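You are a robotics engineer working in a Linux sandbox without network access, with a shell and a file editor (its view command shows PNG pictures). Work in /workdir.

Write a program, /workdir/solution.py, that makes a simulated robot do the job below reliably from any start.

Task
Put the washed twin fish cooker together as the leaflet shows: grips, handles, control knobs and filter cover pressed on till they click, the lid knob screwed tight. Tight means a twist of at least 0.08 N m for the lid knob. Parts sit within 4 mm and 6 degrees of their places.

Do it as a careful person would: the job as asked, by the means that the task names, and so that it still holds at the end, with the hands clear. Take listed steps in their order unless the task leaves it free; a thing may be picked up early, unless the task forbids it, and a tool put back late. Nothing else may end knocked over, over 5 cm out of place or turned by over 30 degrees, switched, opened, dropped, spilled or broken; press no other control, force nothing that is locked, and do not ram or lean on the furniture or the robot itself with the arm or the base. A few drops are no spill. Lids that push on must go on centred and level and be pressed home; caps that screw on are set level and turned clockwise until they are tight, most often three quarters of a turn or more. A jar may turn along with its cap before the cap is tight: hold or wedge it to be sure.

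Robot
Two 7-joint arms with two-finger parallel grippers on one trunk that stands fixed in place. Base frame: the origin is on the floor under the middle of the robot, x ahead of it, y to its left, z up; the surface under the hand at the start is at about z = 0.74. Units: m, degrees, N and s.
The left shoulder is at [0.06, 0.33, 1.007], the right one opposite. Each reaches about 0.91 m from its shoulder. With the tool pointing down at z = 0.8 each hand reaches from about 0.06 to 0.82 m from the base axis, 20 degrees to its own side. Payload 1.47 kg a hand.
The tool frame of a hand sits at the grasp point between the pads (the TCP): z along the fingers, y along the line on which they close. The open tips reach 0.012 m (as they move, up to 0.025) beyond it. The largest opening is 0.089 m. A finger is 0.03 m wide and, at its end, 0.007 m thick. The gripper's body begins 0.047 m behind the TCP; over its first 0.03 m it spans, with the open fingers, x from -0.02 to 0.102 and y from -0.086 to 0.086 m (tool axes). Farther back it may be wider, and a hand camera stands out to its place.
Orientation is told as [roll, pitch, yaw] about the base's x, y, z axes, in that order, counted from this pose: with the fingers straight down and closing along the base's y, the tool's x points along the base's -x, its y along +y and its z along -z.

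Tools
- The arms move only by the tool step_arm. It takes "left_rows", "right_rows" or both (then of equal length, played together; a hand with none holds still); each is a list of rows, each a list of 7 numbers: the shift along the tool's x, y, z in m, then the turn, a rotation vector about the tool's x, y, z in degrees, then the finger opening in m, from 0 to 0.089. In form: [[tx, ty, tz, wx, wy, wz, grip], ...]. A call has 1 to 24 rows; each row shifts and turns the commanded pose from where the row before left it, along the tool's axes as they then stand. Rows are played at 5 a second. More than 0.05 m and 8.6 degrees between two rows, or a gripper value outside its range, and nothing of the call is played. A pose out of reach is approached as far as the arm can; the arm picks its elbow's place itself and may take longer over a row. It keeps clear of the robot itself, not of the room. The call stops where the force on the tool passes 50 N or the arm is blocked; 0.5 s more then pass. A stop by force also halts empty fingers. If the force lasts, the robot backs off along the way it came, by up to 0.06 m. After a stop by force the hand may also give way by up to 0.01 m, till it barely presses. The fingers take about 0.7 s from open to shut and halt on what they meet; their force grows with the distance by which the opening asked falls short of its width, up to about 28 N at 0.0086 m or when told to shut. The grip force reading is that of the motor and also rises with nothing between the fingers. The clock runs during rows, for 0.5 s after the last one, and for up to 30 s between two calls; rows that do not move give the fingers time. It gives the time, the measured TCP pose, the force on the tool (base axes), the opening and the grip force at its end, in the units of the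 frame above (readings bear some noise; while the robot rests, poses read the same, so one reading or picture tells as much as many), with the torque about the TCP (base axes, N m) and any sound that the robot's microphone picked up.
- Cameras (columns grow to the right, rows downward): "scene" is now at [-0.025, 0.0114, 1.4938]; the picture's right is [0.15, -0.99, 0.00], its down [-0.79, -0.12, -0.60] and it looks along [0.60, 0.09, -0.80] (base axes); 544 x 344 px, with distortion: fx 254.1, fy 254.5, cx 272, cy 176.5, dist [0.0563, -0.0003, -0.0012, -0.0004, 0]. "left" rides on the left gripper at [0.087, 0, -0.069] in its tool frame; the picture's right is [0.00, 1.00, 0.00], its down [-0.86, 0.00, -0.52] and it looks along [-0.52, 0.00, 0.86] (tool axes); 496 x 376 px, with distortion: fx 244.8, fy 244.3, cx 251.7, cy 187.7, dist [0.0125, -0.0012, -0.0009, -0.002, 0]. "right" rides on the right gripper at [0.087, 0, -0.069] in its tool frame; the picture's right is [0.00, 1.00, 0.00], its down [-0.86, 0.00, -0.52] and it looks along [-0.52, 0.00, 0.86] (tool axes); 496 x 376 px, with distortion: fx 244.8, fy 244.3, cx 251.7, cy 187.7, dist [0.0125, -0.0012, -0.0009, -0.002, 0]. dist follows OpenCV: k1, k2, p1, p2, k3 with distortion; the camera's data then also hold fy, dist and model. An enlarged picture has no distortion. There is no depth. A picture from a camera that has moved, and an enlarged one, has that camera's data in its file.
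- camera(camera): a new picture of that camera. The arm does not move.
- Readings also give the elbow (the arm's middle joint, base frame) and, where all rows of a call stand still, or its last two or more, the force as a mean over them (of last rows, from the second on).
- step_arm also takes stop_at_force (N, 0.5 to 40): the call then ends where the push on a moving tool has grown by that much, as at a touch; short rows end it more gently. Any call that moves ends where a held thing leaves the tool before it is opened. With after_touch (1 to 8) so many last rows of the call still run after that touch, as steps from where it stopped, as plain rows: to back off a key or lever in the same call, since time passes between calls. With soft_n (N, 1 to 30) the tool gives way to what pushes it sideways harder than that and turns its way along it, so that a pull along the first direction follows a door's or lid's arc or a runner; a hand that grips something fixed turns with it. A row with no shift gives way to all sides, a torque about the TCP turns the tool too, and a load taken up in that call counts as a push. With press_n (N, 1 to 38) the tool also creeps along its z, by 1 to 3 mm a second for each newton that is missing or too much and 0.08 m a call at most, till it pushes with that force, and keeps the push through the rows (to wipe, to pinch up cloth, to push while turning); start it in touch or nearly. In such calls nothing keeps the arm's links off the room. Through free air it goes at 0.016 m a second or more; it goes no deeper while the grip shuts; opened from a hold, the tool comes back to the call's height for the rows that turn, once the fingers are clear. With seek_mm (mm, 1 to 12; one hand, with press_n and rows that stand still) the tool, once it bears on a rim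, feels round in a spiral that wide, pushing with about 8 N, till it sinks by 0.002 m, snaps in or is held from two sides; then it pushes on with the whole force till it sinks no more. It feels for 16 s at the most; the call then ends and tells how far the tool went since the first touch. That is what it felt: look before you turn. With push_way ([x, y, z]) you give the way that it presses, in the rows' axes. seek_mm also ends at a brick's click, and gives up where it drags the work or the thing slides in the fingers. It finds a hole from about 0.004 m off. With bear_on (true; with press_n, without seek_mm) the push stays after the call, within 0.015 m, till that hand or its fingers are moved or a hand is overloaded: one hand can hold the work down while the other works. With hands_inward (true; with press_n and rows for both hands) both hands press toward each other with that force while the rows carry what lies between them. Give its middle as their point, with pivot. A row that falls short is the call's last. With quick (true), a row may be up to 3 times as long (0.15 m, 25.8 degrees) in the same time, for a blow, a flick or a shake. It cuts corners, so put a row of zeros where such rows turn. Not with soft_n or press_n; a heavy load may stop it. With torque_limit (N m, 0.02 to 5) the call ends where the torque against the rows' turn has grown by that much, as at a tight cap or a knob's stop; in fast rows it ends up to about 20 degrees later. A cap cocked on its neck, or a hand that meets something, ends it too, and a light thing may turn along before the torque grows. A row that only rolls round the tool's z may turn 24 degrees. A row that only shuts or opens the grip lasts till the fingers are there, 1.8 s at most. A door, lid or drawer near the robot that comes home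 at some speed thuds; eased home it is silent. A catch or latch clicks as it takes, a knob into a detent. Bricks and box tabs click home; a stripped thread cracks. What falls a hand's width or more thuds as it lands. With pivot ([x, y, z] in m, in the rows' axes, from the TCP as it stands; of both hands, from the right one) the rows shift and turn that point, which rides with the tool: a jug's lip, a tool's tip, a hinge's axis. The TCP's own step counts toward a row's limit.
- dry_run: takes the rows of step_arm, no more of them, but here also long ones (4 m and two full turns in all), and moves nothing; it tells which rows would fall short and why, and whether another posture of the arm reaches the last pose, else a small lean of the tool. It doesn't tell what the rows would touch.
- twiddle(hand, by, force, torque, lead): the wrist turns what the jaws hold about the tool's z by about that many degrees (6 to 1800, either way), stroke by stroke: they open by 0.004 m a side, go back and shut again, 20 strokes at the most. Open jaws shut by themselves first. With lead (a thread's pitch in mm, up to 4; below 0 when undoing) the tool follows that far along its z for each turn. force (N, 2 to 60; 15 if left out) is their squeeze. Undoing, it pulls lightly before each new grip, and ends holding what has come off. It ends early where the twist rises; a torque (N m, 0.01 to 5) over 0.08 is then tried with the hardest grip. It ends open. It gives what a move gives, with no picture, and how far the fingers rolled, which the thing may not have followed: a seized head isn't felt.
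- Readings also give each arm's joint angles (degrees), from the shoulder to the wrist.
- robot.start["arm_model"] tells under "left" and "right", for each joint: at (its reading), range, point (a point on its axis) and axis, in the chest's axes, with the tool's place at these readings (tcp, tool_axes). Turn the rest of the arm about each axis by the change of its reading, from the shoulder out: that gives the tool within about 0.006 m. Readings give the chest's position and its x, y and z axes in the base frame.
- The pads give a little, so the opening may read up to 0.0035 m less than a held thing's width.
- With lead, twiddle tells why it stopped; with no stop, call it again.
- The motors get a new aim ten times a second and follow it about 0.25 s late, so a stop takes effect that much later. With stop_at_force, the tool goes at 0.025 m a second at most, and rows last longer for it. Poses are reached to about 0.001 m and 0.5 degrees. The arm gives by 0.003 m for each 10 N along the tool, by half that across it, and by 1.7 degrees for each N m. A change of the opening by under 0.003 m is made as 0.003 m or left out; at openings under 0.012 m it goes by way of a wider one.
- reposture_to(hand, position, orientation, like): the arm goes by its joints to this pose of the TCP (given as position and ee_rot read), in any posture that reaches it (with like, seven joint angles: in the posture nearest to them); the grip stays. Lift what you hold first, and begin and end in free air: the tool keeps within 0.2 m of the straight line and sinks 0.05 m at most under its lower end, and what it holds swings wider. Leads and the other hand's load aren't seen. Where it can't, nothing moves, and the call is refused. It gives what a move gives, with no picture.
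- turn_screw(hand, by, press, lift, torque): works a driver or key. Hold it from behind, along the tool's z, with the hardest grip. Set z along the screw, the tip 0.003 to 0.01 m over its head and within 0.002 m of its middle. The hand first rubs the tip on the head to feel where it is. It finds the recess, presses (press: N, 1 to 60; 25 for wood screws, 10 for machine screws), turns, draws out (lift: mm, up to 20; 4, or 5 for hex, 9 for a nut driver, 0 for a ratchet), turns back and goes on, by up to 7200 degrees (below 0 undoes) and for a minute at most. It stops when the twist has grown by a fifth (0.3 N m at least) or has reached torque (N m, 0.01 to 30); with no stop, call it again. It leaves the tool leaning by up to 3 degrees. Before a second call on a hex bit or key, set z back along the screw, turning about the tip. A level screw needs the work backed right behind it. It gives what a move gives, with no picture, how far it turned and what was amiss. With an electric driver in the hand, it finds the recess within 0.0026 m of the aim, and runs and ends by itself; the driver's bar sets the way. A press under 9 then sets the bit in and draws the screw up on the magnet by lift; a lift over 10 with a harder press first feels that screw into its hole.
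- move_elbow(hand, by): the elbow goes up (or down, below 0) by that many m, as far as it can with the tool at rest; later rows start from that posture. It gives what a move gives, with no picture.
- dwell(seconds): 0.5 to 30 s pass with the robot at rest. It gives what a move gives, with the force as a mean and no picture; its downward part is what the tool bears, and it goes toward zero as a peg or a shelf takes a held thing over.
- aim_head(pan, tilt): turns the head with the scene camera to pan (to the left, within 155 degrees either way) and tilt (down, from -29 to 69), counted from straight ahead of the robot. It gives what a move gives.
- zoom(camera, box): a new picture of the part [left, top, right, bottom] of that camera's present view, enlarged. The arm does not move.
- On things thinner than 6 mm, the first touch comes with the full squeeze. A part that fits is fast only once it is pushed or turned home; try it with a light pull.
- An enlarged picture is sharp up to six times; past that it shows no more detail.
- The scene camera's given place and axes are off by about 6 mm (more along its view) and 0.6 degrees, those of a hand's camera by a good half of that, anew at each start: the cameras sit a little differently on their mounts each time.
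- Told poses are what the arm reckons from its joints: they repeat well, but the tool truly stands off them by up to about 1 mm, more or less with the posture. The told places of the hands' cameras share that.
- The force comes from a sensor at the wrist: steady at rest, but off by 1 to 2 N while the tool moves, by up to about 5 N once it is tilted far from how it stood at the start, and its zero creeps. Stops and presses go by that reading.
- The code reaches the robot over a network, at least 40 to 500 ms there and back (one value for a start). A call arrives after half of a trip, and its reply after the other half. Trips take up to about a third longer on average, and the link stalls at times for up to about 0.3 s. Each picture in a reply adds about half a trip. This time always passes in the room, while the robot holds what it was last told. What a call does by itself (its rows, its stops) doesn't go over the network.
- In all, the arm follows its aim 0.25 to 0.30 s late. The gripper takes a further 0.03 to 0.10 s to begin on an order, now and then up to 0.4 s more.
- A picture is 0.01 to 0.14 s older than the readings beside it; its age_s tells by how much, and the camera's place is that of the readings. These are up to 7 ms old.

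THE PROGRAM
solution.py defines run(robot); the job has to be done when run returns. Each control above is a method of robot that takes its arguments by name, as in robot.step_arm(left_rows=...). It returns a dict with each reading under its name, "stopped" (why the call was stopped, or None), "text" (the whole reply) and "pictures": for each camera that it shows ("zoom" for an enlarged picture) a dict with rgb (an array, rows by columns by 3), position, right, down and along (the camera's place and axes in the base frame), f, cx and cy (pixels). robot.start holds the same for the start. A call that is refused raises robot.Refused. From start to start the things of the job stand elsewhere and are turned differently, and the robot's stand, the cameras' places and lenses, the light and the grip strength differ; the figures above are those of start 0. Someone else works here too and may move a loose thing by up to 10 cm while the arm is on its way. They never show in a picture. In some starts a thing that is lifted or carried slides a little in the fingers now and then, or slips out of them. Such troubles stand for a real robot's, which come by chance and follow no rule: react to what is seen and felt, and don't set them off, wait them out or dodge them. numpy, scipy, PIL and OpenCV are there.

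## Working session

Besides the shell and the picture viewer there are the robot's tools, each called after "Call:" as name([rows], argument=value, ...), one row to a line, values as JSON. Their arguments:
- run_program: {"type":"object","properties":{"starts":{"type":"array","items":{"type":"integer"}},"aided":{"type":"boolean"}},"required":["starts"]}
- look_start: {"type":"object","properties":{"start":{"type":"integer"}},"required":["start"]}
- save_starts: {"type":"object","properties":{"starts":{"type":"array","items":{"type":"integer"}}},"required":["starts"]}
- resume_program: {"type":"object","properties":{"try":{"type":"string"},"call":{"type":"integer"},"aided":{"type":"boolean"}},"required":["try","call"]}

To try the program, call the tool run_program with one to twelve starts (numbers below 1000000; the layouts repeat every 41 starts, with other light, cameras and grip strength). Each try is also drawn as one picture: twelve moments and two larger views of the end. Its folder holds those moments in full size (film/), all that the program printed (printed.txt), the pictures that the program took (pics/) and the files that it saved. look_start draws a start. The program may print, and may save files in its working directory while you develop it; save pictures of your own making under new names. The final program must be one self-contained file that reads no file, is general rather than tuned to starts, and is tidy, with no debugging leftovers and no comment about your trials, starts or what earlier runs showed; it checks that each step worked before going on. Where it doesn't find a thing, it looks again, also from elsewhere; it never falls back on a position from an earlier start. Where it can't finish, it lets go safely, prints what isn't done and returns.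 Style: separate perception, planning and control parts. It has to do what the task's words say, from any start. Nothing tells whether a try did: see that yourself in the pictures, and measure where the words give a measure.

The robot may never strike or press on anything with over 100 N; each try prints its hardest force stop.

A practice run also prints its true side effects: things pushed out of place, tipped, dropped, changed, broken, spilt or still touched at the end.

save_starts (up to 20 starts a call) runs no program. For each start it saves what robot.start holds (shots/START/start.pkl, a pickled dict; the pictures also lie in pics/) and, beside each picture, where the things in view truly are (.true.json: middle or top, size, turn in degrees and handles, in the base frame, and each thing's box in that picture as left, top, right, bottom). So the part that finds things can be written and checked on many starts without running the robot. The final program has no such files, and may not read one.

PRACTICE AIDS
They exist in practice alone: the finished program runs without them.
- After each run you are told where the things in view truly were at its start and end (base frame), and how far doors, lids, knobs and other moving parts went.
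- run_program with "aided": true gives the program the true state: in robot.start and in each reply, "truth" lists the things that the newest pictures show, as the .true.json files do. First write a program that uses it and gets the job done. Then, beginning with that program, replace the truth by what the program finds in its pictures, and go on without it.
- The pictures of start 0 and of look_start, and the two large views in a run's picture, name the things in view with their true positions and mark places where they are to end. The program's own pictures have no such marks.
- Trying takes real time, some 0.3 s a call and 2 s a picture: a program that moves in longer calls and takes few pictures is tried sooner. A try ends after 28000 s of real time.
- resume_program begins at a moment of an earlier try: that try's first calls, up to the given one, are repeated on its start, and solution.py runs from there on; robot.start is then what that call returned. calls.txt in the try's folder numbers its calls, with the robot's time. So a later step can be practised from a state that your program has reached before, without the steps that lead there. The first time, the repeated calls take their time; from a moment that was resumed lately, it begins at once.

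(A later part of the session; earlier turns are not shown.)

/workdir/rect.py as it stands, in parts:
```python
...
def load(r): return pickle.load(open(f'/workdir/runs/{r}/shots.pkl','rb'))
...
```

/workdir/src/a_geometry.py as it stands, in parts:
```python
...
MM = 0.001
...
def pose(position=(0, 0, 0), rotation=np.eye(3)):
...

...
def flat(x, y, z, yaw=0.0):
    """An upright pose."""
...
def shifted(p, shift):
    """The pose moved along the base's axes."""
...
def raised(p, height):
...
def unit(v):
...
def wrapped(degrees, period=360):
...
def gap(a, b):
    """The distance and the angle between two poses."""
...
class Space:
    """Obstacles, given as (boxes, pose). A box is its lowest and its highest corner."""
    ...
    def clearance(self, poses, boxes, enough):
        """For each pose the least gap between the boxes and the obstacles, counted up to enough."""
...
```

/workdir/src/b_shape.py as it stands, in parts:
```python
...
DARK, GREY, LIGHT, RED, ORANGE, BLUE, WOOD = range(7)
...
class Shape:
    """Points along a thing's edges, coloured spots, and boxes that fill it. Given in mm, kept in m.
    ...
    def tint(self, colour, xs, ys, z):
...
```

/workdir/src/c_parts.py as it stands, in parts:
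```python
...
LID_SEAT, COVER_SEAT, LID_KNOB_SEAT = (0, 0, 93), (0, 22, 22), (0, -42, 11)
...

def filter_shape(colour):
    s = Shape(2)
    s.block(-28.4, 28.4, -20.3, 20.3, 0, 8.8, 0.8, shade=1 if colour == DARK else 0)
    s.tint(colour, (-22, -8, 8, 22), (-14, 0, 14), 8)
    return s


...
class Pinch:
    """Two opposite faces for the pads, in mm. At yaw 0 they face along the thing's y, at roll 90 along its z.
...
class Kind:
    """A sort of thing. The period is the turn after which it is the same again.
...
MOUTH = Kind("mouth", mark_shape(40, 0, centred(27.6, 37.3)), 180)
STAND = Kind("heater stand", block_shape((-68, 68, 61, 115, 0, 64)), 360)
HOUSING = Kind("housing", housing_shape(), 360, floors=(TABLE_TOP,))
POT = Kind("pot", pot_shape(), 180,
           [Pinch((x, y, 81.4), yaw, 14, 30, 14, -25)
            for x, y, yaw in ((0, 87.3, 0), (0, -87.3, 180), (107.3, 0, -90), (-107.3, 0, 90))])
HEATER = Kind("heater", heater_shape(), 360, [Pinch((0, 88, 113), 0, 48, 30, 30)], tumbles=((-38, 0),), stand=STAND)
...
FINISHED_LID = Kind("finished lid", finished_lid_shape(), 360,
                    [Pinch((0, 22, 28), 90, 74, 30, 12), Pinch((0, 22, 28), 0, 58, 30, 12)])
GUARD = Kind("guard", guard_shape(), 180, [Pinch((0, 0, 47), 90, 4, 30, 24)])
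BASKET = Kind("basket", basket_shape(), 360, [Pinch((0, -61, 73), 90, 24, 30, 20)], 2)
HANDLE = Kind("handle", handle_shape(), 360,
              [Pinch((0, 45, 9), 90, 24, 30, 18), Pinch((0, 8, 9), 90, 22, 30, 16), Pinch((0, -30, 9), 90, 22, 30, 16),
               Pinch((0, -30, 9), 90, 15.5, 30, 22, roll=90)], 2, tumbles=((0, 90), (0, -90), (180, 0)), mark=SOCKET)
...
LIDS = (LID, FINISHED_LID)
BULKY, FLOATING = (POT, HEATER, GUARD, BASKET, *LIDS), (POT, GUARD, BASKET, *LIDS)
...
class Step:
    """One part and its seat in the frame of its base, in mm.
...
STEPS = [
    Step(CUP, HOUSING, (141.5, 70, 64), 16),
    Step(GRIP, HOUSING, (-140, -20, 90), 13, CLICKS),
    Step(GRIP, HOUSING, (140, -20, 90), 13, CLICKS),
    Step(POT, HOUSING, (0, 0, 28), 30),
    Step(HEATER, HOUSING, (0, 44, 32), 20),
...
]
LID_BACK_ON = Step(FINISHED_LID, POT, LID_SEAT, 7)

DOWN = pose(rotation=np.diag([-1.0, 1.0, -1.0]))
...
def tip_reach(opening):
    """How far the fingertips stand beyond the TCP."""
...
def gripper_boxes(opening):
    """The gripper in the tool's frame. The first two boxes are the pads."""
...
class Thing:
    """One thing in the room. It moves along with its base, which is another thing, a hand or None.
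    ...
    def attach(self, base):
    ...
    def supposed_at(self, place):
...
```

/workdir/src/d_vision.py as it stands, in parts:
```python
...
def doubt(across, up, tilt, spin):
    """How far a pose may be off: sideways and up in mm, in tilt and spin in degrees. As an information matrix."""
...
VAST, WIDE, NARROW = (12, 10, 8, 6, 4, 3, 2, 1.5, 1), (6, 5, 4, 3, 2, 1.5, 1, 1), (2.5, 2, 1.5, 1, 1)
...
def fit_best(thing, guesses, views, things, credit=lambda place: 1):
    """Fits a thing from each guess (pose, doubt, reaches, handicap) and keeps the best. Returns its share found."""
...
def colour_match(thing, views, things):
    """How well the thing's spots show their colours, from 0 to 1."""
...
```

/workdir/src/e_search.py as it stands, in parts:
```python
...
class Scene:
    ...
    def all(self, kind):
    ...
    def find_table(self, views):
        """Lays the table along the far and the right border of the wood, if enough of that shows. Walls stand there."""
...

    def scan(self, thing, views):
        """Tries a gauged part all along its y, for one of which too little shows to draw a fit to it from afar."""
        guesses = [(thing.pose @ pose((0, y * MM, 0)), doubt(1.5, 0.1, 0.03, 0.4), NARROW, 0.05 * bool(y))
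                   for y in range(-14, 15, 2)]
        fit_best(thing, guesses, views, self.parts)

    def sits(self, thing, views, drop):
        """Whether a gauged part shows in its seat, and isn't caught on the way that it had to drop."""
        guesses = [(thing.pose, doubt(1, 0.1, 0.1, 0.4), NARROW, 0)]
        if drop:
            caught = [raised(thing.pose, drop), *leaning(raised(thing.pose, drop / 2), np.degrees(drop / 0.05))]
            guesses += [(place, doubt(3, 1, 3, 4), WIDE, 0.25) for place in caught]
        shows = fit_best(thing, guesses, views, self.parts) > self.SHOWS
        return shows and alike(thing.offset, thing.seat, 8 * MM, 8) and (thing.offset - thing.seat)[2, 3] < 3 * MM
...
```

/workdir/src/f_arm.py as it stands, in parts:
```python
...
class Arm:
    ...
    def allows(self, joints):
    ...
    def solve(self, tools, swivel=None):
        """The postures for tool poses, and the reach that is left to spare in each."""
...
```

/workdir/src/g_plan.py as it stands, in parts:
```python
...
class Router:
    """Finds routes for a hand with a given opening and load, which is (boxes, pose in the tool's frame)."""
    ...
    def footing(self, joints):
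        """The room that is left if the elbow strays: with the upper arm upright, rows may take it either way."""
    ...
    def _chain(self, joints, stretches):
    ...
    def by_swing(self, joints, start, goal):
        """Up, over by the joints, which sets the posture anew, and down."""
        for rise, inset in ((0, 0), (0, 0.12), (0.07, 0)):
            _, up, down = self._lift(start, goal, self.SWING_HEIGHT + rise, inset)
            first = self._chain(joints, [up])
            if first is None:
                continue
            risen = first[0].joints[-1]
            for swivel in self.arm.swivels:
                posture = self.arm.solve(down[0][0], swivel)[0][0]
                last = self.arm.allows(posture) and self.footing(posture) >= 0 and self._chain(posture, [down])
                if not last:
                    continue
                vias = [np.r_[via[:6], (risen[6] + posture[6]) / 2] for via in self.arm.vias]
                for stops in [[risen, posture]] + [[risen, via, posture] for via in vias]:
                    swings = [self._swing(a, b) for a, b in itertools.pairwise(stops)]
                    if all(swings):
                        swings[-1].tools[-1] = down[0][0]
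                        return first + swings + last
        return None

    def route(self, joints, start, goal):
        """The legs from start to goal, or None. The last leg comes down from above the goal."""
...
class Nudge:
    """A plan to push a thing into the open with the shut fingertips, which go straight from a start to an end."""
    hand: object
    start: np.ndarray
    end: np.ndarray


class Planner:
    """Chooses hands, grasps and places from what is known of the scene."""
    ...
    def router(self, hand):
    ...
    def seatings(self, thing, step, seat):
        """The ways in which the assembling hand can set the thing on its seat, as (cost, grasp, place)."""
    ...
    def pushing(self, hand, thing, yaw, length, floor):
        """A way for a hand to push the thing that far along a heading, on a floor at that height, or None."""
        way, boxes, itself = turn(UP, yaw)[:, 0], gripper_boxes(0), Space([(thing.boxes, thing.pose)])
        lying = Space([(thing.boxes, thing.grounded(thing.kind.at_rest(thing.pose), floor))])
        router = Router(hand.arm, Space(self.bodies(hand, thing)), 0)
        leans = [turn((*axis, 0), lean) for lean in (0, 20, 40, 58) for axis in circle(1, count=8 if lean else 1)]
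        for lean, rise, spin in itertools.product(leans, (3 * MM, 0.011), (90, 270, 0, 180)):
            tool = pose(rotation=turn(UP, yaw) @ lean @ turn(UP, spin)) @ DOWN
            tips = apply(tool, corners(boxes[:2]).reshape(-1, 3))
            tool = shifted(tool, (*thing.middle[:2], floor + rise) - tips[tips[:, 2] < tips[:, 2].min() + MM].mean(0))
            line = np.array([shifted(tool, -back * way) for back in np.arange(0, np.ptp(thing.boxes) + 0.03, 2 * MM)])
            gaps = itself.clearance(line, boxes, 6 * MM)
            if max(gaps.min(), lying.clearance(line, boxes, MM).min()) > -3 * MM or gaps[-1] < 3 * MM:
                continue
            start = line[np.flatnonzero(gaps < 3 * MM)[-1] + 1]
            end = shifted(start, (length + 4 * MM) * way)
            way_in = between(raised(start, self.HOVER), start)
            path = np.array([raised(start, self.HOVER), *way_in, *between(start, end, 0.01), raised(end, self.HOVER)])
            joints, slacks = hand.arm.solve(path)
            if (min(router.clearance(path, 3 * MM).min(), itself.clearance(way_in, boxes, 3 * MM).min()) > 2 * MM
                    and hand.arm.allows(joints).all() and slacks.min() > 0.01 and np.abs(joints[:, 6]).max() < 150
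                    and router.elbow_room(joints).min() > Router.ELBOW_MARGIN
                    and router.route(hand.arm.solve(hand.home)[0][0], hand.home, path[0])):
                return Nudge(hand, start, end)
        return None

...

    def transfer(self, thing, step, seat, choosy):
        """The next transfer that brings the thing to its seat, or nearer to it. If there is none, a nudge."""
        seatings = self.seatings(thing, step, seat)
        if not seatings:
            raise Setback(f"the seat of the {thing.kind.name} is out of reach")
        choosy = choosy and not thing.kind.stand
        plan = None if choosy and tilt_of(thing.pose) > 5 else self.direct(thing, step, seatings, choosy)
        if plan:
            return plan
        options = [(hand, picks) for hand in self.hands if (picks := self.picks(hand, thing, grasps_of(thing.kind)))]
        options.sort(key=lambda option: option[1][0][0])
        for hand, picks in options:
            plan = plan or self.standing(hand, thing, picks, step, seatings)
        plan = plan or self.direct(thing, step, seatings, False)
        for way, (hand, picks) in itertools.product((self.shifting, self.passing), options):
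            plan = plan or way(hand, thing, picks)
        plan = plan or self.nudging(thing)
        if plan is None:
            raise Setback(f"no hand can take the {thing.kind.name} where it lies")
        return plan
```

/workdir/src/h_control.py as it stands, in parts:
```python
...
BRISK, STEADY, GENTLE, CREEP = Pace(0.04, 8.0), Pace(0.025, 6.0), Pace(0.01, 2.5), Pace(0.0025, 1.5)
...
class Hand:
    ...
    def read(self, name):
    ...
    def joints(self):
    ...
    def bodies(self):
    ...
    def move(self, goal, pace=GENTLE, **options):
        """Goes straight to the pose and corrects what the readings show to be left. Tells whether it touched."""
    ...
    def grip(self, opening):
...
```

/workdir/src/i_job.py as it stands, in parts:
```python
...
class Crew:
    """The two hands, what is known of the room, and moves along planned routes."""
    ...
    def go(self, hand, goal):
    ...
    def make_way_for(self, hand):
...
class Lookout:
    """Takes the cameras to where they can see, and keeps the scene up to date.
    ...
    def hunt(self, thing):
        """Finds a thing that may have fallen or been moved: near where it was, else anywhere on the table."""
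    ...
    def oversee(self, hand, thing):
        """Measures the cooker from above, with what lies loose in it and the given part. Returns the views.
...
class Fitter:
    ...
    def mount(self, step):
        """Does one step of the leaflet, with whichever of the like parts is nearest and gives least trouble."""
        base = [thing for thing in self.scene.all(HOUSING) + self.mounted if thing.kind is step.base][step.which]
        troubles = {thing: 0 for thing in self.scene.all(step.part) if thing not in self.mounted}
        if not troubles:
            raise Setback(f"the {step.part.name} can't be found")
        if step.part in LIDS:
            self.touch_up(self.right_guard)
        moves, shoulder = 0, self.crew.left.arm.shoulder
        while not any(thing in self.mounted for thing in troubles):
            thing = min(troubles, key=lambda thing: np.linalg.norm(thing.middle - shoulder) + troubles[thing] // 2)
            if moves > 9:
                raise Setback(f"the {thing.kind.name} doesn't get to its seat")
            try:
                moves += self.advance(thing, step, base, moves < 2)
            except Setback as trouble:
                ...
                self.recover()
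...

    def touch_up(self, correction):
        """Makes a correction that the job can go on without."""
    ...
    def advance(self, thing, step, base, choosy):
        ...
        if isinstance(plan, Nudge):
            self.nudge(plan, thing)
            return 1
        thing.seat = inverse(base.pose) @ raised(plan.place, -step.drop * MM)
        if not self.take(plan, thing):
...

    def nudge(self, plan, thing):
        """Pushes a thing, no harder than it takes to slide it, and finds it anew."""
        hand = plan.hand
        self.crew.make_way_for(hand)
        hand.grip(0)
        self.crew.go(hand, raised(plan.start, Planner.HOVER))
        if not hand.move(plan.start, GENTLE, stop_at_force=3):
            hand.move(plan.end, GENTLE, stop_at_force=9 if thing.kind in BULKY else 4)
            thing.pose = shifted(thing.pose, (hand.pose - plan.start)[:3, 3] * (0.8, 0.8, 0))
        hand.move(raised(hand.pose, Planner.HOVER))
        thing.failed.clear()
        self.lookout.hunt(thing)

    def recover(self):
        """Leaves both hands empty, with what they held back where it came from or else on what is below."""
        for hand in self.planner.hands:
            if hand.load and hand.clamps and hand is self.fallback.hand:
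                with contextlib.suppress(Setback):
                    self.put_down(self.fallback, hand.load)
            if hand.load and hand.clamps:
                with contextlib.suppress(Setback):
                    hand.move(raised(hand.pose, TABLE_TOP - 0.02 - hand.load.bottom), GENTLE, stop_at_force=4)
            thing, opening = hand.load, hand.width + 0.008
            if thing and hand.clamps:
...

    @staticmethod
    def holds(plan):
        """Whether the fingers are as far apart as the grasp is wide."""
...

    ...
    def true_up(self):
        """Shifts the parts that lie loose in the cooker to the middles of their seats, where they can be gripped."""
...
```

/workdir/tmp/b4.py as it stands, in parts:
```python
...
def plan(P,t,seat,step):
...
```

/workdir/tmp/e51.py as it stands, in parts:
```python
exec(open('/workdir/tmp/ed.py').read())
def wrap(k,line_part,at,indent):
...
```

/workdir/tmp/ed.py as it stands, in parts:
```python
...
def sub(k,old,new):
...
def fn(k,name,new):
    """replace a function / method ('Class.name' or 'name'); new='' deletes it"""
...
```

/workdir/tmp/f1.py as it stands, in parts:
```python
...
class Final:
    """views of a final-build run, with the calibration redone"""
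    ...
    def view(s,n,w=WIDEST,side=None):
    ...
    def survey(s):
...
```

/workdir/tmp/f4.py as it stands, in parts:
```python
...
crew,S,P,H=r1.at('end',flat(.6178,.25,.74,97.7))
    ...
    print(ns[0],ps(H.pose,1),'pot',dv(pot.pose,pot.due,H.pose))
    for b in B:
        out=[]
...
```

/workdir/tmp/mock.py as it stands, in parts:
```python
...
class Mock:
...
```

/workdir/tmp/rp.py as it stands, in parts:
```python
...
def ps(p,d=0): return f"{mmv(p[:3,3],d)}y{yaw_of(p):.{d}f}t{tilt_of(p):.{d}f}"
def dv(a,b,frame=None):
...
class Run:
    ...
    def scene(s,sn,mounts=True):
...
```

View /workdir/tmp/m.png

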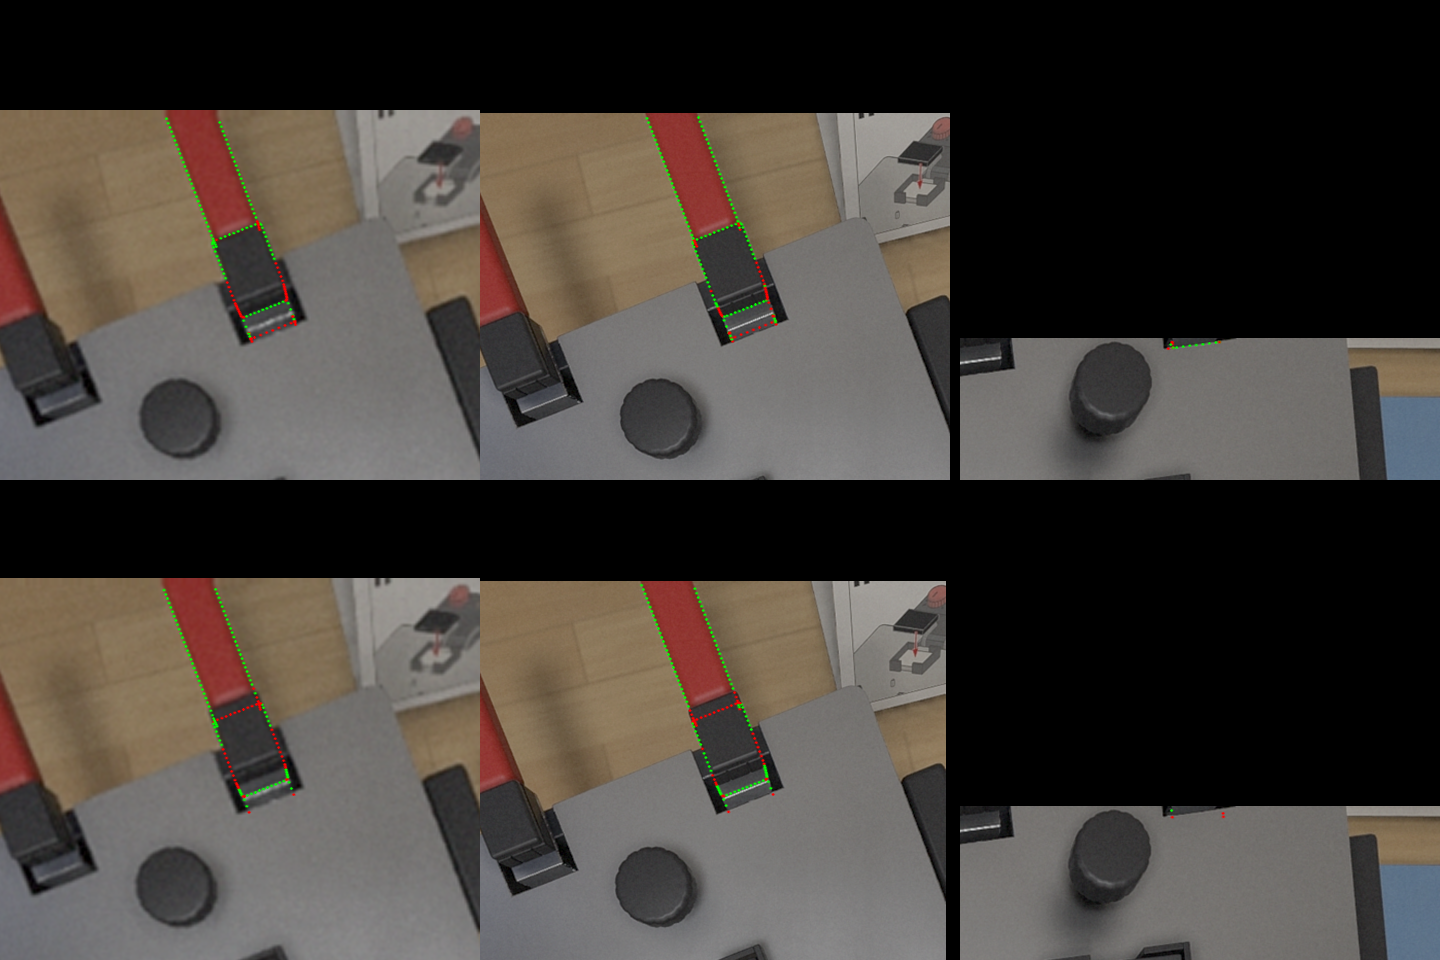

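```bash
cd /workdir; for f in runs/04[0-5]_start*/trace.txt; do echo -n "$(basename $(dirname $f)) $(grep -m1 'STEP 0' $f | awk '{print $NF}') $(grep -m1 'STEP 8' $f | awk '{print $NF}') $(grep END $f | awk '{print $1,$NF}') | "; done; echo; cat tmp/ed.py; cat src/b_shape.py | sed -n 1,111p | grep -n "def \|class " ; sed -n 1,165p src/a_geometry.py | grep -n -A3 "^def \|^class \|    def " | grep -v "^--" | cut -c1-150 | head -130
```

```text
044_start205 381s 1132s 1052 3322s | 044_start206 377s 1527s 1070 3298s | 044_start207 368s 1048s 714 2300s | 044_start208 452s  601 2530s | 044_start209 432s 1058s 1146 4000s | 044_start210 461s 1180s 892 3145s | 044_start211 319s 1153s 885 2895s | 044_start212 456s 1303s 893 2870s | 044_start213 321s 1102s 816 2699s | 044_start214 450s 3351s 1384 4001s | 044_start215 321s 1257s 813 2839s | 044_start216 439s 1090s 996 2945s | 045_start20 297s 1321s 794 2791s | 045_start21 289s 1473s 1026 3555s | 045_start22 305s 1479s 1008 3352s | 045_start23 282s 1232s 769 2659s | 045_start24 278s 1332s 875 2989s | 045_start25 288s 1298s 1035 3483s | 045_start26 289s 1309s 830 2892s | 045_start27 364s 1260s 787 2885s | 045_start28 298s 1515s 860 2886s | 045_start29 374s 1600s 874 3231s | 045_start30 367s  604 3901s | 045_start31 293s 1216s 873 3063s | 
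import re,os
os.chdir('/workdir/src')
F={f[0]:f for f in os.listdir('.') if f.endswith('.py')}
def sub(k,old,new):
    s=open(F[k]).read(); assert s.count(old)==1,(k,s.count(old),old); open(F[k],'w').write(s.replace(old,new))
def fn(k,name,new):
    """replace a function / method ('Class.name' or 'name'); new='' deletes it"""
    s=open(F[k]).read(); start=0; ind=''
    if '.' in name:
        c,name=name.split('.'); start=re.search(rf'^class {c}\b',s,re.M).start(); ind='    '
    m=re.compile(rf'^{ind}(@[^\n]*\n{ind})?(def|class) {name}\b.*?(?=^{ind}\S|^\S|\Z)',re.S|re.M).search(s,start); assert m,(k,name)
    old=m.group(0); tail=old[len(old.rstrip('\n')):]
    open(F[k],'w').write(s[:m.start()]+(new.strip('\n')+tail if new else '')+s[m.end():])
10:def rectangle(x0, x1, y0, y1, corner=0.0):
19:def centred(width, depth, corner=0.0, x=0.0, y=0.0):
23:def circle(radius, x=0.0, y=0.0, count=24):
28:class Shape:
36:    def __init__(self, spacing):
42:    def line(self, start, end, face_a, face_b, radius=0.0, shade=0, crease=False):
49:    def prism(self, outline, z0, z1, radius=0.0, shade=0, crease=False, foot=True):
62:    def block(self, x0, x1, y0, y1, z0, z1, radius=0.0, **style):
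66:    def post(self, x, y, diameter, z0, z1, radius=0.0, **style):
71:    def paint(self, outline, z, shade, face=UP):
77:    def tube(self, points, diameter, bend, shade=0):
87:    def tint(self, colour, xs, ys, z):
91:    def solid(self, x0, x1, y0, y1, z0, z1):
94:    def include(self, other, place):
100:    def walls(self, outer, inner, z0, z1):
108:def corners(boxes):
28:def pose(position=(0, 0, 0), rotation=np.eye(3)):
29-    result = np.eye(4)
30-    result[:3, :3], result[:3, 3] = rotation, position
31-    return result
34:def turn(axis, degrees):
35-    """The rotation matrix about an axis."""
36-    return Rotation.from_rotvec(unit(np.asarray(axis, float)) * np.radians(degrees)).as_matrix()
37-
39:def flat(x, y, z, yaw=0.0):
40-    """An upright pose."""
41-    return pose((x, y, z), turn(UP, yaw))
42-
44:def inverse(p):
45-    return pose(-p[:3, :3].T @ p[:3, 3], p[:3, :3].T)
46-
47-
48:def apply(p, points):
49-    return np.asarray(points) @ p[:3, :3].T + p[:3, 3]
50-
51-
52:def shifted(p, shift):
53-    """The pose moved along the base's axes."""
54-    return pose(p[:3, 3] + shift, p[:3, :3])
55-
57:def raised(p, height):
58-    return shifted(p, UP * height)
59-
60-
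61:def nudged(p, step):
62-    """The pose shifted by step[:3] and turned about its origin by the rotation vector step[3:]."""
63-    return pose(p[:3, 3] + step[:3], Rotation.from_rotvec(step[3:]).as_matrix() @ p[:3, :3])
64-
66:def difference(a, b):
67-    """The step that nudges b into a."""
68-    return np.r_[a[:3, 3] - b[:3, 3], Rotation.from_matrix(a[:3, :3] @ b[:3, :3].T).as_rotvec()]
69-
71:def unit(v):
72-    return v / np.maximum(np.linalg.norm(v, axis=-1, keepdims=True), 1e-12)
73-
74-
75:def dot(a, b):
76-    return (a * b).sum(-1, keepdims=True)
77-
78-
79:def heading(v):
80-    return np.degrees(np.arctan2(v[1], v[0]))
81-
82-
83:def yaw_of(p):
84-    return heading(p[:3, 0])
85-
86-
87:def tilt_of(p):
88-    return np.degrees(np.arccos(np.clip(p[2, 2], -1, 1)))
89-
90-
91:def wrapped(degrees, period=360):
92-    return (degrees + period / 2) % period - period / 2
93-
94-
95:def stood(p, axis):
96-    """The pose turned the shortest way till an axis of its own points up."""
97-    axis = p[:3, :3] @ axis
98-    return pose(p[:3, 3], turn(np.cross(axis, UP), np.degrees(np.arccos(min(axis[2], 1)))) @ p[:3, :3])
101:def gap(a, b):
102-    """The distance and the angle between two poses."""
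103-    step = difference(a, b)
104-    return np.linalg.norm(step[:3]), np.degrees(np.linalg.norm(step[3:]))
107:def alike(a, b, distance, angle):
108-    return all(np.less(gap(a, b), (distance, angle)))
109-
110-
111:def about(point, rotation):
112-    """The motion that turns about a point."""
113-    return pose(point - rotation @ point, rotation)
114-
116:def between(a, b, shift=0.015, angle=5.0):
117-    """Evenly spaced poses after a, up to b."""
118-    distance, degrees = gap(b, a)
119-    count = int(max(distance / shift, degrees / angle)) + 1
123:class Space:
124-    """Obstacles, given as (boxes, pose). A box is its lowest and its highest corner."""
125-
126:    def __init__(self, bodies):
127-        self.centres = np.vstack([apply(place, boxes.mean(1)) for boxes, place in bodies])
128-        self.halves = np.vstack([(boxes[:, 1] - boxes[:, 0]) / 2 for boxes, _ in bodies])
129-        self.axes = np.vstack([np.tile(place[:3, :3], (len(boxes), 1, 1)) for boxes, place in bodies])
132:    def clearance(self, poses, boxes, enough):
133-        """For each pose the least gap between the boxes and the obstacles, counted up to enough."""
134-        poses = np.reshape(poses, (-1, 4, 4))
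135-        turned, halves = poses[:, :3, :3].transpose(0, 2, 1), (boxes[:, 1] - boxes[:, 0]) / 2
151:    def distance(self, points):
152-        """How far points are from the nearest obstacle."""
153-        local = np.einsum("...bi,bij->...bj", points[..., None, :] - self.centres, self.axes)
154-        outside = np.abs(local) - self.halves
157:    def tops(self, points, margin, below):
158-        """The height of what stands within the margin of points seen from above. What hangs higher is left out."""
159-        result = np.zeros(np.shape(points)[:-1])
160-        for i in np.flatnonzero(self.centres[:, 2] - self.extents[:, 2] < below):
```

```bash
cd /workdir/tmp; cat > e1.py <<'EOF'
exec(open('/workdir/tmp/ed.py').read())
# mirrored postures
sub('f','''    @staticmethod
    def _roll_axis''','''    def postures(self, tool):
        """The postures for a tool pose, the best first. The later ones have the shoulder turned the other way round."""
        plain = np.array([self.solve(tool, swivel)[0][0] for swivel in self.swivels])
        mirrored = wrapped(plain * (1, -1, 1, 1, 1, 1, 1) + (180, 0, 180, 0, 0, 0, 0))
        return [posture for posture in (*plain, *mirrored) if self.allows(posture)]

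    @staticmethod
    def _roll_axis''')
sub('g','''            for swivel in self.arm.swivels:
                posture = self.arm.solve(down[0][0], swivel)[0][0]
                last = self.arm.allows(posture) and self.footing(posture) >= 0 and self._chain(posture, [down])
''','''            for posture in self.arm.postures(down[0][0]):
                last = self.footing(posture) >= 0 and self._chain(posture, [down])
''')
# seam
sub('c','''def filter_shape(colour):''','''def seam_shape():
    """The colours on both sides of the seam between a handle's collar and its bar."""
    s = Shape(2)
    s.tint(DARK, (-4, 0, 4), (33, 35), 17.7)
    s.tint(RED, (-4, 0, 4), (24, 26), 16.4)
    return s


def filter_shape(colour):''')
sub('c','''STAND = Kind(''','''SEAM = Kind("seam", seam_shape(), 360)
STAND = Kind(''')
fn('e','Scene.scan','''    def scan(self, thing, views):
        """Tries a gauged part all along its y, for one of which too little shows to draw a fit to it from afar.

        If it has a handle, the colours at the seam of that tell like edges apart.
        """
        def credit(_):
            return np.prod([colour_match(Thing(SEAM, part.pose), views, []) + 0.3
                            for part in self.all(HANDLE) if part.base is thing])

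        guesses = [(thing.pose @ pose((0, y * MM, 0)), doubt(1.5, 0.1, 0.03, 0.4), NARROW, 0.05 * bool(y))
                   for y in range(-14, 15, 2)]
        fit_best(thing, guesses, views, self.parts, credit)
''')
# basket on its end
sub('c','''[Pinch((0, -61, 73), 90, 24, 30, 20)], 2)''','''[Pinch((0, -61, 73), 90, 24, 30, 20)], 2, tumbles=((-90, 0),))''')
# drawing the housing nearer
sub('g','''    """A plan to push a thing into the open with the shut fingertips, which go straight from a start to an end."""
    hand: object
    start: np.ndarray
    end: np.ndarray
''','''    """A plan to slide a thing with the shut fingertips, which go straight from a start to an end."""
    hand: object
    start: np.ndarray
    end: np.ndarray
    force: float
''')
sub('g','return Nudge(hand, start, end)','return Nudge(hand, start, end, 9 if thing.kind in BULKY else 4)')
sub('g','''    def transfer(self, thing, step, seat, choosy):''','''    def drawing(self, housing, heater):
        """A pull at the front wall of the open cooker that brings the heater's seat within reach, if it needs one."""
        def reaches(length):
            with housing.supposed_at(housing.pose @ pose((0, -length, 0))):
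                return bool(self.seatings(heater, HEATER_IN, housing.pose @ pose(np.array(HEATER_IN.seat) * MM)))

        need = next(filter(reaches, np.arange(-0.005, 0.1, 0.01)), -1)
        if need < 0:
            return None
        hand, wall = self.hands[0], 88 if any(pot.base is housing for pot in self.scene.all(POT)) else 95
        tools = [housing.pose @ flat(0, (19 - wall) * MM, 0.1 + tip_reach(0), spin) @ DOWN for spin in (0, 180)]
        start = tools[np.abs(hand.arm.solve(tools)[0][:, 6]).argmin()]
        return Nudge(hand, start, shifted(start, -(need + 0.018) * housing.pose[:3, 1]), 16)

    def transfer(self, thing, step, seat, choosy):''')
sub('c','''LID_BACK_ON = Step(FINISHED_LID, POT, LID_SEAT, 7)''','''HEATER_IN, LID_BACK_ON = STEPS[4], Step(FINISHED_LID, POT, LID_SEAT, 7)''')
sub('i','''            self.nudge(plan, thing)
            return 1''','''            self.nudge(plan, thing)
            self.lookout.hunt(thing)
            return 1''')
fn('i','Fitter.nudge','''    def nudge(self, plan, thing):
        """Pushes a thing, no harder than it takes to slide it."""
        hand = plan.hand
        self.crew.make_way_for(hand)
        hand.grip(0)
        self.crew.go(hand, raised(plan.start, Planner.HOVER))
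        if not hand.move(plan.start, GENTLE, stop_at_force=3):
            hand.move(plan.end, GENTLE, stop_at_force=plan.force)
            way = (hand.pose - plan.start)[:3, 3] * (1, 1, 0)
            thing.pose = shifted(thing.pose, 0.8 * way)
            hand.move(shifted(hand.pose, -4 * MM * unit(way)))
        hand.move(raised(hand.pose, Planner.HOVER))
        thing.failed.clear()

    def draw_near(self):
        """Pulls the cooker toward the robot if the heater's seat is too far off."""
        housing = self.scene.all(HOUSING)[0]
        for heater in self.scene.all(HEATER):
            if plan := self.planner.drawing(housing, heater):
                self.nudge(plan, housing)
                self.lookout.oversee(plan.hand, housing)
                self.true_up()
''')
sub('i','''        if step.part in LIDS:
            self.touch_up(self.right_guard)
''','''        if step.part in (POT, HEATER):
            self.touch_up(self.draw_near)
        if step.part in LIDS:
            self.touch_up(self.right_guard)
''')
EOF
python e1.py; cd /workdir/tmp; export OMP_NUM_THREADS=1 OPENBLAS_NUM_THREADS=1; sed -n 28,60p ../src/b_shape.py; sed -n 85,100p ../src/b_shape.py;  python - <<'EOF'
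from mock import *
R=Run('048_start302')
m=Mock(302); crew=Crew(m); L=Lookout(crew); L.find_table()
crew.link.readings=m.r=dict(R.C[7][2])
h=crew.right; r=crew.planner.router(h)
for p in h.arm.postures(h.home): print(np.round(p),dv(h.arm.tools(p)[0],h.home))
legs=r.route(h.joints,h.pose,h.home); print([(l.swing,np.round(l.joints[-1])) for l in legs])
EOF
sed -i 's/^    for b in B:$/    for b in B:\n        b.pose=b.due; S.gauge(b,V); S.scan(b,V); print("    ",dv(b.pose,b.due,H.pose),colour_match(Thing(SEAM,[p for p in S.parts if p.base is b][0].pose),V,[])); continue/' f4.py; python f4.py
```

```text
class Shape:
    """Points along a thing's edges, coloured spots, and boxes that fill it. Given in mm, kept in m.

    A point lies on the axis of its edge's rounding and knows the two faces that meet there.
    Its shade is +1 where the thing is darker than what shows beyond the edge, -1 where it is
    lighter, 0 where that depends on the light, and SHINY where glints leave only the hue to go by.
    """

    def __init__(self, spacing):
        self.spacing = spacing
        self.rows = np.zeros((0, 15))
        self.boxes = np.zeros((0, 2, 3))
        self.spots, self.colours = np.zeros((0, 3)), np.zeros(0, int)

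    def line(self, start, end, face_a, face_b, radius=0.0, shade=0, crease=False):
        start, end = np.asarray(start, float), np.asarray(end, float)
        count = max(1, int(np.linalg.norm(end - start) / self.spacing + 0.537))
        points = start + (np.arange(count)[:, None] + 0.5) / count * (end - start)
        rest = np.r_[unit(end - start), face_a, face_b, radius * MM, shade, crease]
        self.rows = np.vstack([self.rows, np.c_[points * MM, np.tile(rest, (count, 1))]])

    def prism(self, outline, z0, z1, radius=0.0, shade=0, crease=False, foot=True):
        """The edges of an upright prism; a clockwise outline gives those of a hole."""
        along = unit(np.roll(outline, -1, 0) - outline)
        out = np.c_[along[:, 1], -along[:, 0], np.zeros(len(outline))]
        before = np.roll(out, 1, 0)
        inset = outline - radius * ((out + before) / (1 + (out * before).sum(1, keepdims=True)))[:, :2]
        for a, b, face, previous in zip(inset, np.roll(inset, -1, 0), out, before):
            self.line([*a, z1 - radius], [*b, z1 - radius], face, UP, radius, shade, crease)
            if foot:
                self.line([*a, z0 + radius], [*b, z0 + radius], face, -UP, radius, shade, crease)
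            if np.cross(previous, face)[2] > 0 and z1 - z0 > 2 * radius + self.spacing:
                self.line([*a, z0 + radius], [*a, z1 - radius], previous, face, radius, shade)
            self.solid(*np.c_[np.minimum(a, b) - 0.35 * diameter, np.maximum(a, b) + 0.35 * diameter].ravel())

    def tint(self, colour, xs, ys, z):
        spots = np.array(list(itertools.product(xs, ys, [z]))) * MM
        self.spots, self.colours = np.vstack([self.spots, spots]), np.r_[self.colours, [colour] * len(spots)]

    def solid(self, x0, x1, y0, y1, z0, z1):
        self.boxes = np.vstack([self.boxes, np.array([[[x0, y0, z0], [x1, y1, z1]]]) * MM])

    def include(self, other, place):
        """Adds the edges and boxes of another shape, which lies at a pose in this one."""
        ways = (other.rows[:, 3:12].reshape(-1, 3) @ place[:3, :3].T).reshape(-1, 9)
        self.rows = np.vstack([self.rows, np.c_[apply(place, other.rows[:, :3]), ways, other.rows[:, 12:]]])
        self.boxes = np.vstack([self.boxes, np.sort(apply(place, other.boxes), 1)])

    def walls(self, outer, inner, z0, z1):
[-26. -32.  22.  95.  42.  27. -27.] (-0.1 0.2 0.0)[-0.0 -0.0 0.0]
[-41. -35.  28.  94.  58.  34. -35.] (-0.1 0.2 0.0)[-0.0 -0.0 0.0]
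[-10. -29.  14.  97.  25.  22. -17.] (-0.1 0.2 0.0)[-0.0 -0.0 0.0]
[ 154.   32. -158.   95.   42.   27.  -27.] (-0.1 0.3 -0.1)[-0.0 -0.0 0.0]
[ 139.   35. -152.   94.   58.   34.  -35.] (-0.1 0.3 -0.1)[-0.0 0.0 0.0]
[(False, array([ 89.,  14., -79., 103.,  21.,  48., -13.])), (True, array([ 154.,   32., -158.,   95.,   42.,   27.,  -27.])), (False, array([ 154.,   31., -158.,   95.,   42.,   27.,  -27.]))]
725 (618.7 250.5 740.0)y97.5t0.0 pot (0.0 -0.6 -0.0)[-0.0 -0.0 0.3]
     (-0.0 0.3 -0.0)[-0.0 -0.0 -0.1] 0.9615384615384616
     (0.2 0.6 0.0)[-0.0 -0.0 0.2] 0.9615384615384616
741 (619.0 250.3 740.0)y97.4t0.0 pot (0.0 -0.4 0.0)[-0.0 -0.0 0.4]
     (-0.3 -5.9 0.0)[-0.0 -0.0 0.4] 0.98
     (0.3 1.0 -0.0)[-0.0 -0.0 0.3] 0.98
849 (619.1 250.5 740.0)y97.5t0.0 pot (0.0 -0.3 0.0)[-0.0 -0.0 0.4]
     (0.1 0.5 -0.0)[-0.0 -0.0 -0.0] 0.9615384615384616
     (0.2 0.7 -0.0)[-0.0 -0.0 0.2] 0.9615384615384616
866 (619.2 250.5 740.0)y97.4t0.0 pot (0.0 -0.5 0.0)[-0.0 -0.0 0.3]
     (0.1 -8.3 0.0)[-0.0 -0.0 0.4] 0.98
     (0.4 0.9 -0.0)[-0.0 -0.0 0.3] 0.98
882 (619.1 250.3 740.0)y97.4t0.0 pot (0.0 -0.5 0.0)[-0.0 -0.0 0.2]
     (0.5 0.3 0.0)[-0.0 -0.0 0.0] 0.98
     (0.7 1.0 -0.0)[-0.0 -0.0 0.3] 0.98
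1085 (619.0 250.5 740.0)y97.4t0.0 pot (0.0 -0.6 0.0)[-0.0 -0.0 -0.0]
     (0.0 -0.6 0.0)[-0.0 -0.0 0.2] 0.9615384615384616
     (0.7 -0.9 0.0)[-0.0 -0.0 0.0] 0.9615384615384616
1102 (619.2 250.5 740.0)y97.4t0.0 pot (0.0 -0.4 0.0)[-0.0 -0.0 0.1]
     (-1.5 -8.6 0.0)[-0.0 -0.0 0.3] 0.98
     (0.9 -0.7 0.0)[-0.0 -0.0 0.0] 0.98
1117 (619.4 250.5 740.0)y97.4t0.0 pot (0.0 -0.3 0.0)[-0.0 -0.0 0.2]
     (0.3 0.0 0.0)[-0.0 -0.0 -0.5] 0.98
     (0.8 -0.7 0.0)[-0.0 -0.0 0.1] 0.98
1133 (619.3 250.3 740.0)y97.4t0.0 pot (0.0 -0.3 0.0)[-0.0 -0.0 0.3]
     (-1.4 -7.5 0.0)[-0.0 -0.0 0.2] 0.98
     (0.9 -0.7 0.0)[-0.0 -0.0 0.1] 0.98
```

```bash
cd /workdir/tmp; export OMP_NUM_THREADS=1 OPENBLAS_NUM_THREADS=1; cat > s1.py <<'EOF'
from rp import *
for run in sys.argv[1:]:
    R=Run(run); done=set(); out=[]
    for tag,n,vs,sn in R.looks[::-1]:
        if tag!='gauge basket' or n in done or len(sn['mounted'])<13 or len(done)>=3: continue
        done.add(n); S=R.scene(sn); V=[R.view(v[0]) for v in vs]
        if not any(p.kind in LIDS and p.base for p in S.parts): continue
        for b in S.all(BASKET):
            a=(b.offset-b.seat)[1,3]/MM; S.scan(b,V); c=(b.offset-b.seat)[1,3]/MM
            out.append(f"{a:.1f}>{c:.1f}{'!!' if abs(a-c)>1.5 else ''}({colour_match(Thing(SEAM,[p for p in S.parts if p.base is b][0].pose),V,[]):.2f})")
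    print(run,*out,flush=True)
EOF
(python s1.py 045_start2{0,2,3,4,5,6,7,8,9} 045_start31 044_start{205,206,207,209,210,211,212,213,215,216} > s1.log 2>&1 &)
cat > d1.py <<'EOF'
from f1 import *
F=Final('046_start33'); F.survey(); S=F.S; P=F.crew.planner; H=S.all(HOUSING)[0]; print(ps(H.pose,1))
del F.crew.go
t=time.time(); p=P.drawing(H,S.all(HEATER)[0]); print(ps(p.start),ps(p.end),time.time()-t)
h=F.crew.left; sp=Space(P.bodies(h)); print('clear',sp.clearance(p.start,gripper_boxes(0),.02),sp.clearance(shifted(p.start,8*MM*unit((p.end-p.start)[:3,3])),gripper_boxes(0),.02),h.arm.solve([p.start,p.end,raised(p.start,.045)]))
r=Router(h.arm,sp,0); print(bool(r.route(h.arm.solve(h.home)[0][0],h.home,raised(p.start,.045))))
H.pose=shifted(H.pose,(p.end-p.start)[:3,3]*(1-7*MM/gap(p.start,p.end)[0])); print(ps(H.pose),P.drawing(H,S.all(HEATER)[0]))
for k,st in enumerate(STEPS):
    base=[t for t in S.all(st.base) if t.base or t is H][st.which]; th=[t for t in S.all(st.part) if not t.base][0]; seat=base.pose@pose(np.array(st.seat)*MM)
    s=P.seatings(th,st,seat)
    try: pl=P.transfer(th,st,seat,True) if k in(3,4) else None
    except Setback as e: pl=None; print(e)
    print(k,st.part.name,len(s),s and round(s[0][0],2),pl and (pl.hand.side,pl.final),flush=True)
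    th.attach(base); th.offset=th.seat=pose(np.array(st.seat)*MM)
EOF
time python d1.py; cat s1.log
```

```text
(630.1 216.4 739.7)y-93.9t0.0
(554 222 864)y-94t180 (531 223 864)y-94t180 0.13583946228027344
clear [0.007] [-0.001] (array([[ 1.23426886e+01,  1.39868993e+01, -7.71563617e-15,
         1.17278964e+02,  4.49982122e-02,  4.87679634e+01,
        -8.16003394e+01],
       [ 1.27424637e+01,  1.01363829e+01, -7.82727847e-15,
         1.22540764e+02,  4.63250457e-02,  4.73564436e+01,
        -8.12022878e+01],
       [ 1.23417182e+01,  1.03062592e+01, -3.27149524e-15,
         1.14153794e+02,  4.10256141e-02,  5.55737718e+01,
        -8.15948447e+01]]), array([0.20614035, 0.22820586, 0.19345957]))
True
(614 217 740)y-94t0 None
0 drip cup 156 0.0 None
1 side grip 208 1.27 None
2 side grip 336 1.27 None
3 pot 4 0.32 ('left', True)
4 heater 96 0.66 ('left', True)
5 red knob 166 0.03 None
6 white knob 138 0.08 None
7 guard 204 0.0 None
8 basket 51 0.67 None
9 basket 77 0.67 None
10 handle 41 0.27 None
11 handle 77 0.27 None
12 lid 56 0.0 None
13 grease filter 6 0.53 None
14 charcoal filter 6 0.53 None
15 lid knob 396 0.0 None
16 filter cover 502 0.0 None
045_start20 -0.7>-0.7(0.98) -1.3>-1.2(0.96) -0.9>-0.8(0.98) -1.5>-1.6(0.96) -0.9>-1.0(0.99) -1.4>-1.5(0.96)
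045_start22 0.3>0.3(0.98) 0.0>0.0(0.98) 0.4>0.3(0.98) -0.1>-0.1(0.98) 0.6>0.7(0.97) 0.2>0.2(0.98)
045_start23 1.0>1.0(0.97) -0.1>-0.2(0.98) 1.1>1.1(0.98) -0.0>-0.1(0.98) 0.7>0.7(0.96) 0.2>0.3(0.98)
045_start24 -0.5>-0.6(0.97) 7.9>7.8(0.99) -0.4>-0.4(0.97) 7.9>7.8(0.99) -0.4>-0.4(0.97) 7.4>7.4(0.99)
045_start25 0.0>0.1(0.98) -0.2>-0.2(0.99) -1.2>-1.2(0.96) -0.3>-0.3(0.98) -1.3>-1.3(0.96) -0.3>-0.3(0.98)
045_start26 -1.3>-1.4(0.98) -1.0>-1.1(0.96) -1.0>-1.0(0.98) -0.8>-0.7(0.96) -1.1>-1.1(0.99) -0.9>-0.9(0.96)
045_start27 0.7>0.7(0.97) -1.0>-1.0(0.98) 0.6>0.4(0.98) -1.1>-1.2(0.98) 1.5>1.9(0.97) -0.1>-0.1(0.98)
045_start28 -0.0>-0.1(0.98) -1.1>-1.1(0.96) 0.1>-0.0(0.98) -1.0>-1.2(0.96) 0.5>0.5(0.98) -0.7>-0.8(0.96)
045_start29 -0.5>-0.5(0.98) -0.3>-0.3(0.98) -0.8>-0.8(0.98) -0.6>-0.6(0.98) -0.6>-0.6(0.98) -0.4>-0.4(0.98)
045_start31 -0.6>-0.6(0.98) 0.6>0.8(0.98) -0.4>-0.4(0.98) 0.4>0.5(0.96) -0.6>-0.6(0.98) 0.0>0.0(0.96)
044_start205 -0.1>-0.2(0.99) 0.5>0.5(0.97) -1.6>-1.6(0.99) 0.6>0.7(0.95) -1.6>-1.8(0.98) -1.0>-1.0(0.98)
044_start206 0.2>0.2(0.98) -0.4>-0.4(0.99) -1.0>-1.0(0.96) -0.1>-0.2(0.98) -1.1>-1.0(0.96) 0.1>0.0(0.98)
044_start207 -0.4>-0.4(0.98) 0.4>0.3(0.96) -0.2>-0.3(0.98) 0.6>0.6(0.96) -0.1>-0.1(0.98) 0.5>0.5(0.96)
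044_start209 -0.7>-0.8(0.97) 0.5>0.5(0.98) -0.4>-0.3(0.97) 0.7>0.8(0.98) -0.6>-0.6(0.97) 0.5>0.5(0.98)
044_start210 0.1>0.2(0.98) 0.3>0.4(0.96) -0.1>-0.1(0.99) 0.1>0.1(0.99) -0.6>-0.7(0.99) 0.2>0.2(0.99)
044_start211 -0.6>-0.6(0.96) -1.1>-1.1(0.98) -0.6>-0.6(0.96) -0.9>-0.9(0.98) -0.7>-0.9(0.96) -0.8>-0.8(0.98)
044_start212 -0.6>-0.5(0.98) -0.1>-0.2(0.92) -0.8>-0.8(0.98) 0.1>0.0(0.97) -0.6>-0.6(0.99) 0.4>0.5(0.96)
real	1m4.934s
user	1m3.513s
sys	0m0.368s
```

```bash
cd /workdir/tmp; export OMP_NUM_THREADS=1 OPENBLAS_NUM_THREADS=1; cat > h1.py <<'EOF'
from f1 import *
F=Final('046_start39'); F.survey()
for n in sorted(F.names):
    if 150<n<700:
        p=json.load(open(F.names[n][:-3]+'json')); print(n,F.side[n][0],mmv(np.array(p['position']),0),round(p['f']),end=' | ')
EOF
python h1.py
```

```text
154 l (369 397 856) 491 | 164 l (417 353 858) 245 | 165 l (417 353 858) 620 | 171 l (778 202 958) 326 | 173 l (779 203 928) 245 | 175 l (781 204 911) 245 | 177 l (779 203 927) 245 | 210 l (476 104 1162) 314 | 212 l (418 256 1161) 308 | 214 l (713 204 1167) 245 | 215 l (713 205 1168) 471 | 217 l (608 266 1168) 245 | 218 l (608 266 1167) 468 | 222 l (608 146 1167) 245 | 223 l (608 146 1167) 454 | 226 l (719 205 1084) 245 | 227 l (719 205 1085) 752 | 231 l (615 264 1085) 245 | 232 l (615 264 1085) 744 | 237 l (614 143 1084) 245 | 238 l (614 143 1084) 724 | 242 l (630 272 993) 574 | 247 l (750 246 994) 690 | 251 l (725 126 993) 570 | 255 l (605 152 993) 690 | 258 l (476 105 1161) 313 | 260 l (417 256 1161) 307 | 264 l (345 460 1084) 245 | 265 l (345 460 1084) 516 | 269 l (302 585 1144) 245 | 270 l (302 585 1144) 634 | 274 l (324 432 1144) 245 | 275 l (324 432 1145) 516 | 280 l (347 421 1126) 245 | 281 l (347 421 1126) 976 | 285 l (304 587 1067) 245 | 286 l (304 587 1067) 927 | 290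 l (391 458 1067) 245 | 291 l (391 458 1067) 885 | 296 l (217 497 910) 616 | 300 l (322 561 909) 612 | 304 l (386 456 909) 616 | 308 l (280 392 909) 612 | 312 l (476 104 1162) 315 | 314 l (417 256 1162) 308 | 317 l (347 460 1084) 245 | 318 l (347 460 1084) 516 | 322 l (304 587 1143) 245 | 323 l (304 587 1143) 634 | 327 l (326 433 1144) 245 | 328 l (326 433 1144) 517 | 333 l (346 422 1126) 245 | 334 l (346 422 1126) 976 | 338 l (304 587 1067) 245 | 339 l (304 587 1067) 927 | 343 l (391 458 1067) 245 | 344 l (391 458 1067) 885 | 349 l (217 498 905) 616 | 353 l (322 561 905) 608 | 357 l (384 456 904) 612 | 361 l (281 392 904) 612 | 366 l (765 203 964) 245 | 367 l (765 203 964) 620 | 371 l (764 202 922) 245 | 374 l (764 203 942) 245 | 382 l (476 105 1161) 313 | 383 l (476 105 1161) 941 | 385 l (417 256 1161) 307 | 386 l (417 256 1161) 982 | 390 l (384 527 875) 245 | 391 l (384 527 875) 637 | 393 l (386 527 874) 245 | 394 l (386 527 874) 624 | 399 l (492 190 967) 245 | 403 l (491 190 934) 245 | 407 l (492 192 942) 245 | 409 l (491 190 933) 245 | 417 l (490 218 1003) 245 | 421 l (494 162 1004) 245 | 423 l (492 191 944) 245 | 426 l (492 191 934) 245 | 428 l (492 192 943) 245 | 438 l (477 103 1162) 309 | 439 l (477 103 1162) 976 | 441 l (417 256 1162) 245 | 442 l (417 256 1162) 976 | 447 l (574 566 950) 245 | 448 l (574 566 950) 245 | 455 l (631 50 1076) 245 | 471 l (477 107 1162) 309 | 473 l (417 258 1162) 245 | 477 l (583 557 984) 245 | 478 l (582 557 984) 317 | 485 l (633 46 1083) 245 | 487 l (633 47 994) 245 | 493 l (476 107 1162) 245 | 495 l (416 259 1162) 245 | 499 l (342 695 892) 245 | 500 l (342 695 893) 976 | 507 l (659 92 1040) 245 | 508 l (659 92 1040) 850 | 511 l (658 92 1019) 245 | 512 l (658 92 1019) 850 | 515 l (658 90 1001) 850 | 522 l (477 108 1162) 245 | 523 l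 (477 108 1162) 982 | 525 l (417 258 1161) 245 | 526 l (417 258 1161) 983 | 530 l (177 716 893) 245 | 531 l (177 716 893) 976 | 539 l (595 45 1039) 245 | 540 l (594 45 1039) 874 | 542 l (594 44 1020) 245 | 543 l (594 44 1020) 874 | 545 l (595 44 1001) 874 | 552 l (476 107 1162) 245 | 553 l (476 107 1162) 979 | 555 l (417 259 1162) 245 | 556 l (417 259 1162) 983 | 563 r (583 -442 932) 245 | 564 r (583 -442 932) 380 | 573 r (345 176 899) 308 | 585 l (211 176 926) 245 | 586 l (211 176 926) 369 | 592 l (544 106 1073) 245 | 595 l (543 106 942) 245 | 601 l (476 108 1162) 245 | 603 l (416 258 1162) 245 | 607 l (261 -113 944) 245 | 608 l (261 -113 944) 245 | 616 l (593 147 1070) 245 | 619 l (592 145 954) 245 | 625 l (476 110 1162) 245 | 627 l (416 261 1162) 245 | 632 r (318 -486 958) 245 | 633 r (318 -486 958) 422 | 641 r (319 -340 934) 388 | 654 l (300 -292 986) 245 | 655 l (300 -292 986) 372 | 662 r (346 -278 1149) 245 | 663 r (346 -278 1149) 416 | 667 r (242 -178 1183) 245 | 668 r (242 -178 1183) 424 | 672 r (329 -343 1183) 245 | 673 r (329 -343 1183) 407 | 676 r (351 -299 1130) 245 | 677 r (351 -299 1130) 633 | 681 r (245 -199 1183) 245 | 682 r (245 -199 1183) 629 | 686 r (333 -373 1131) 245 | 687 r (333 -373 1131) 587 | 693 l (318 -376 987) 245 | 694 l (318 -376 987) 374 | 
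```

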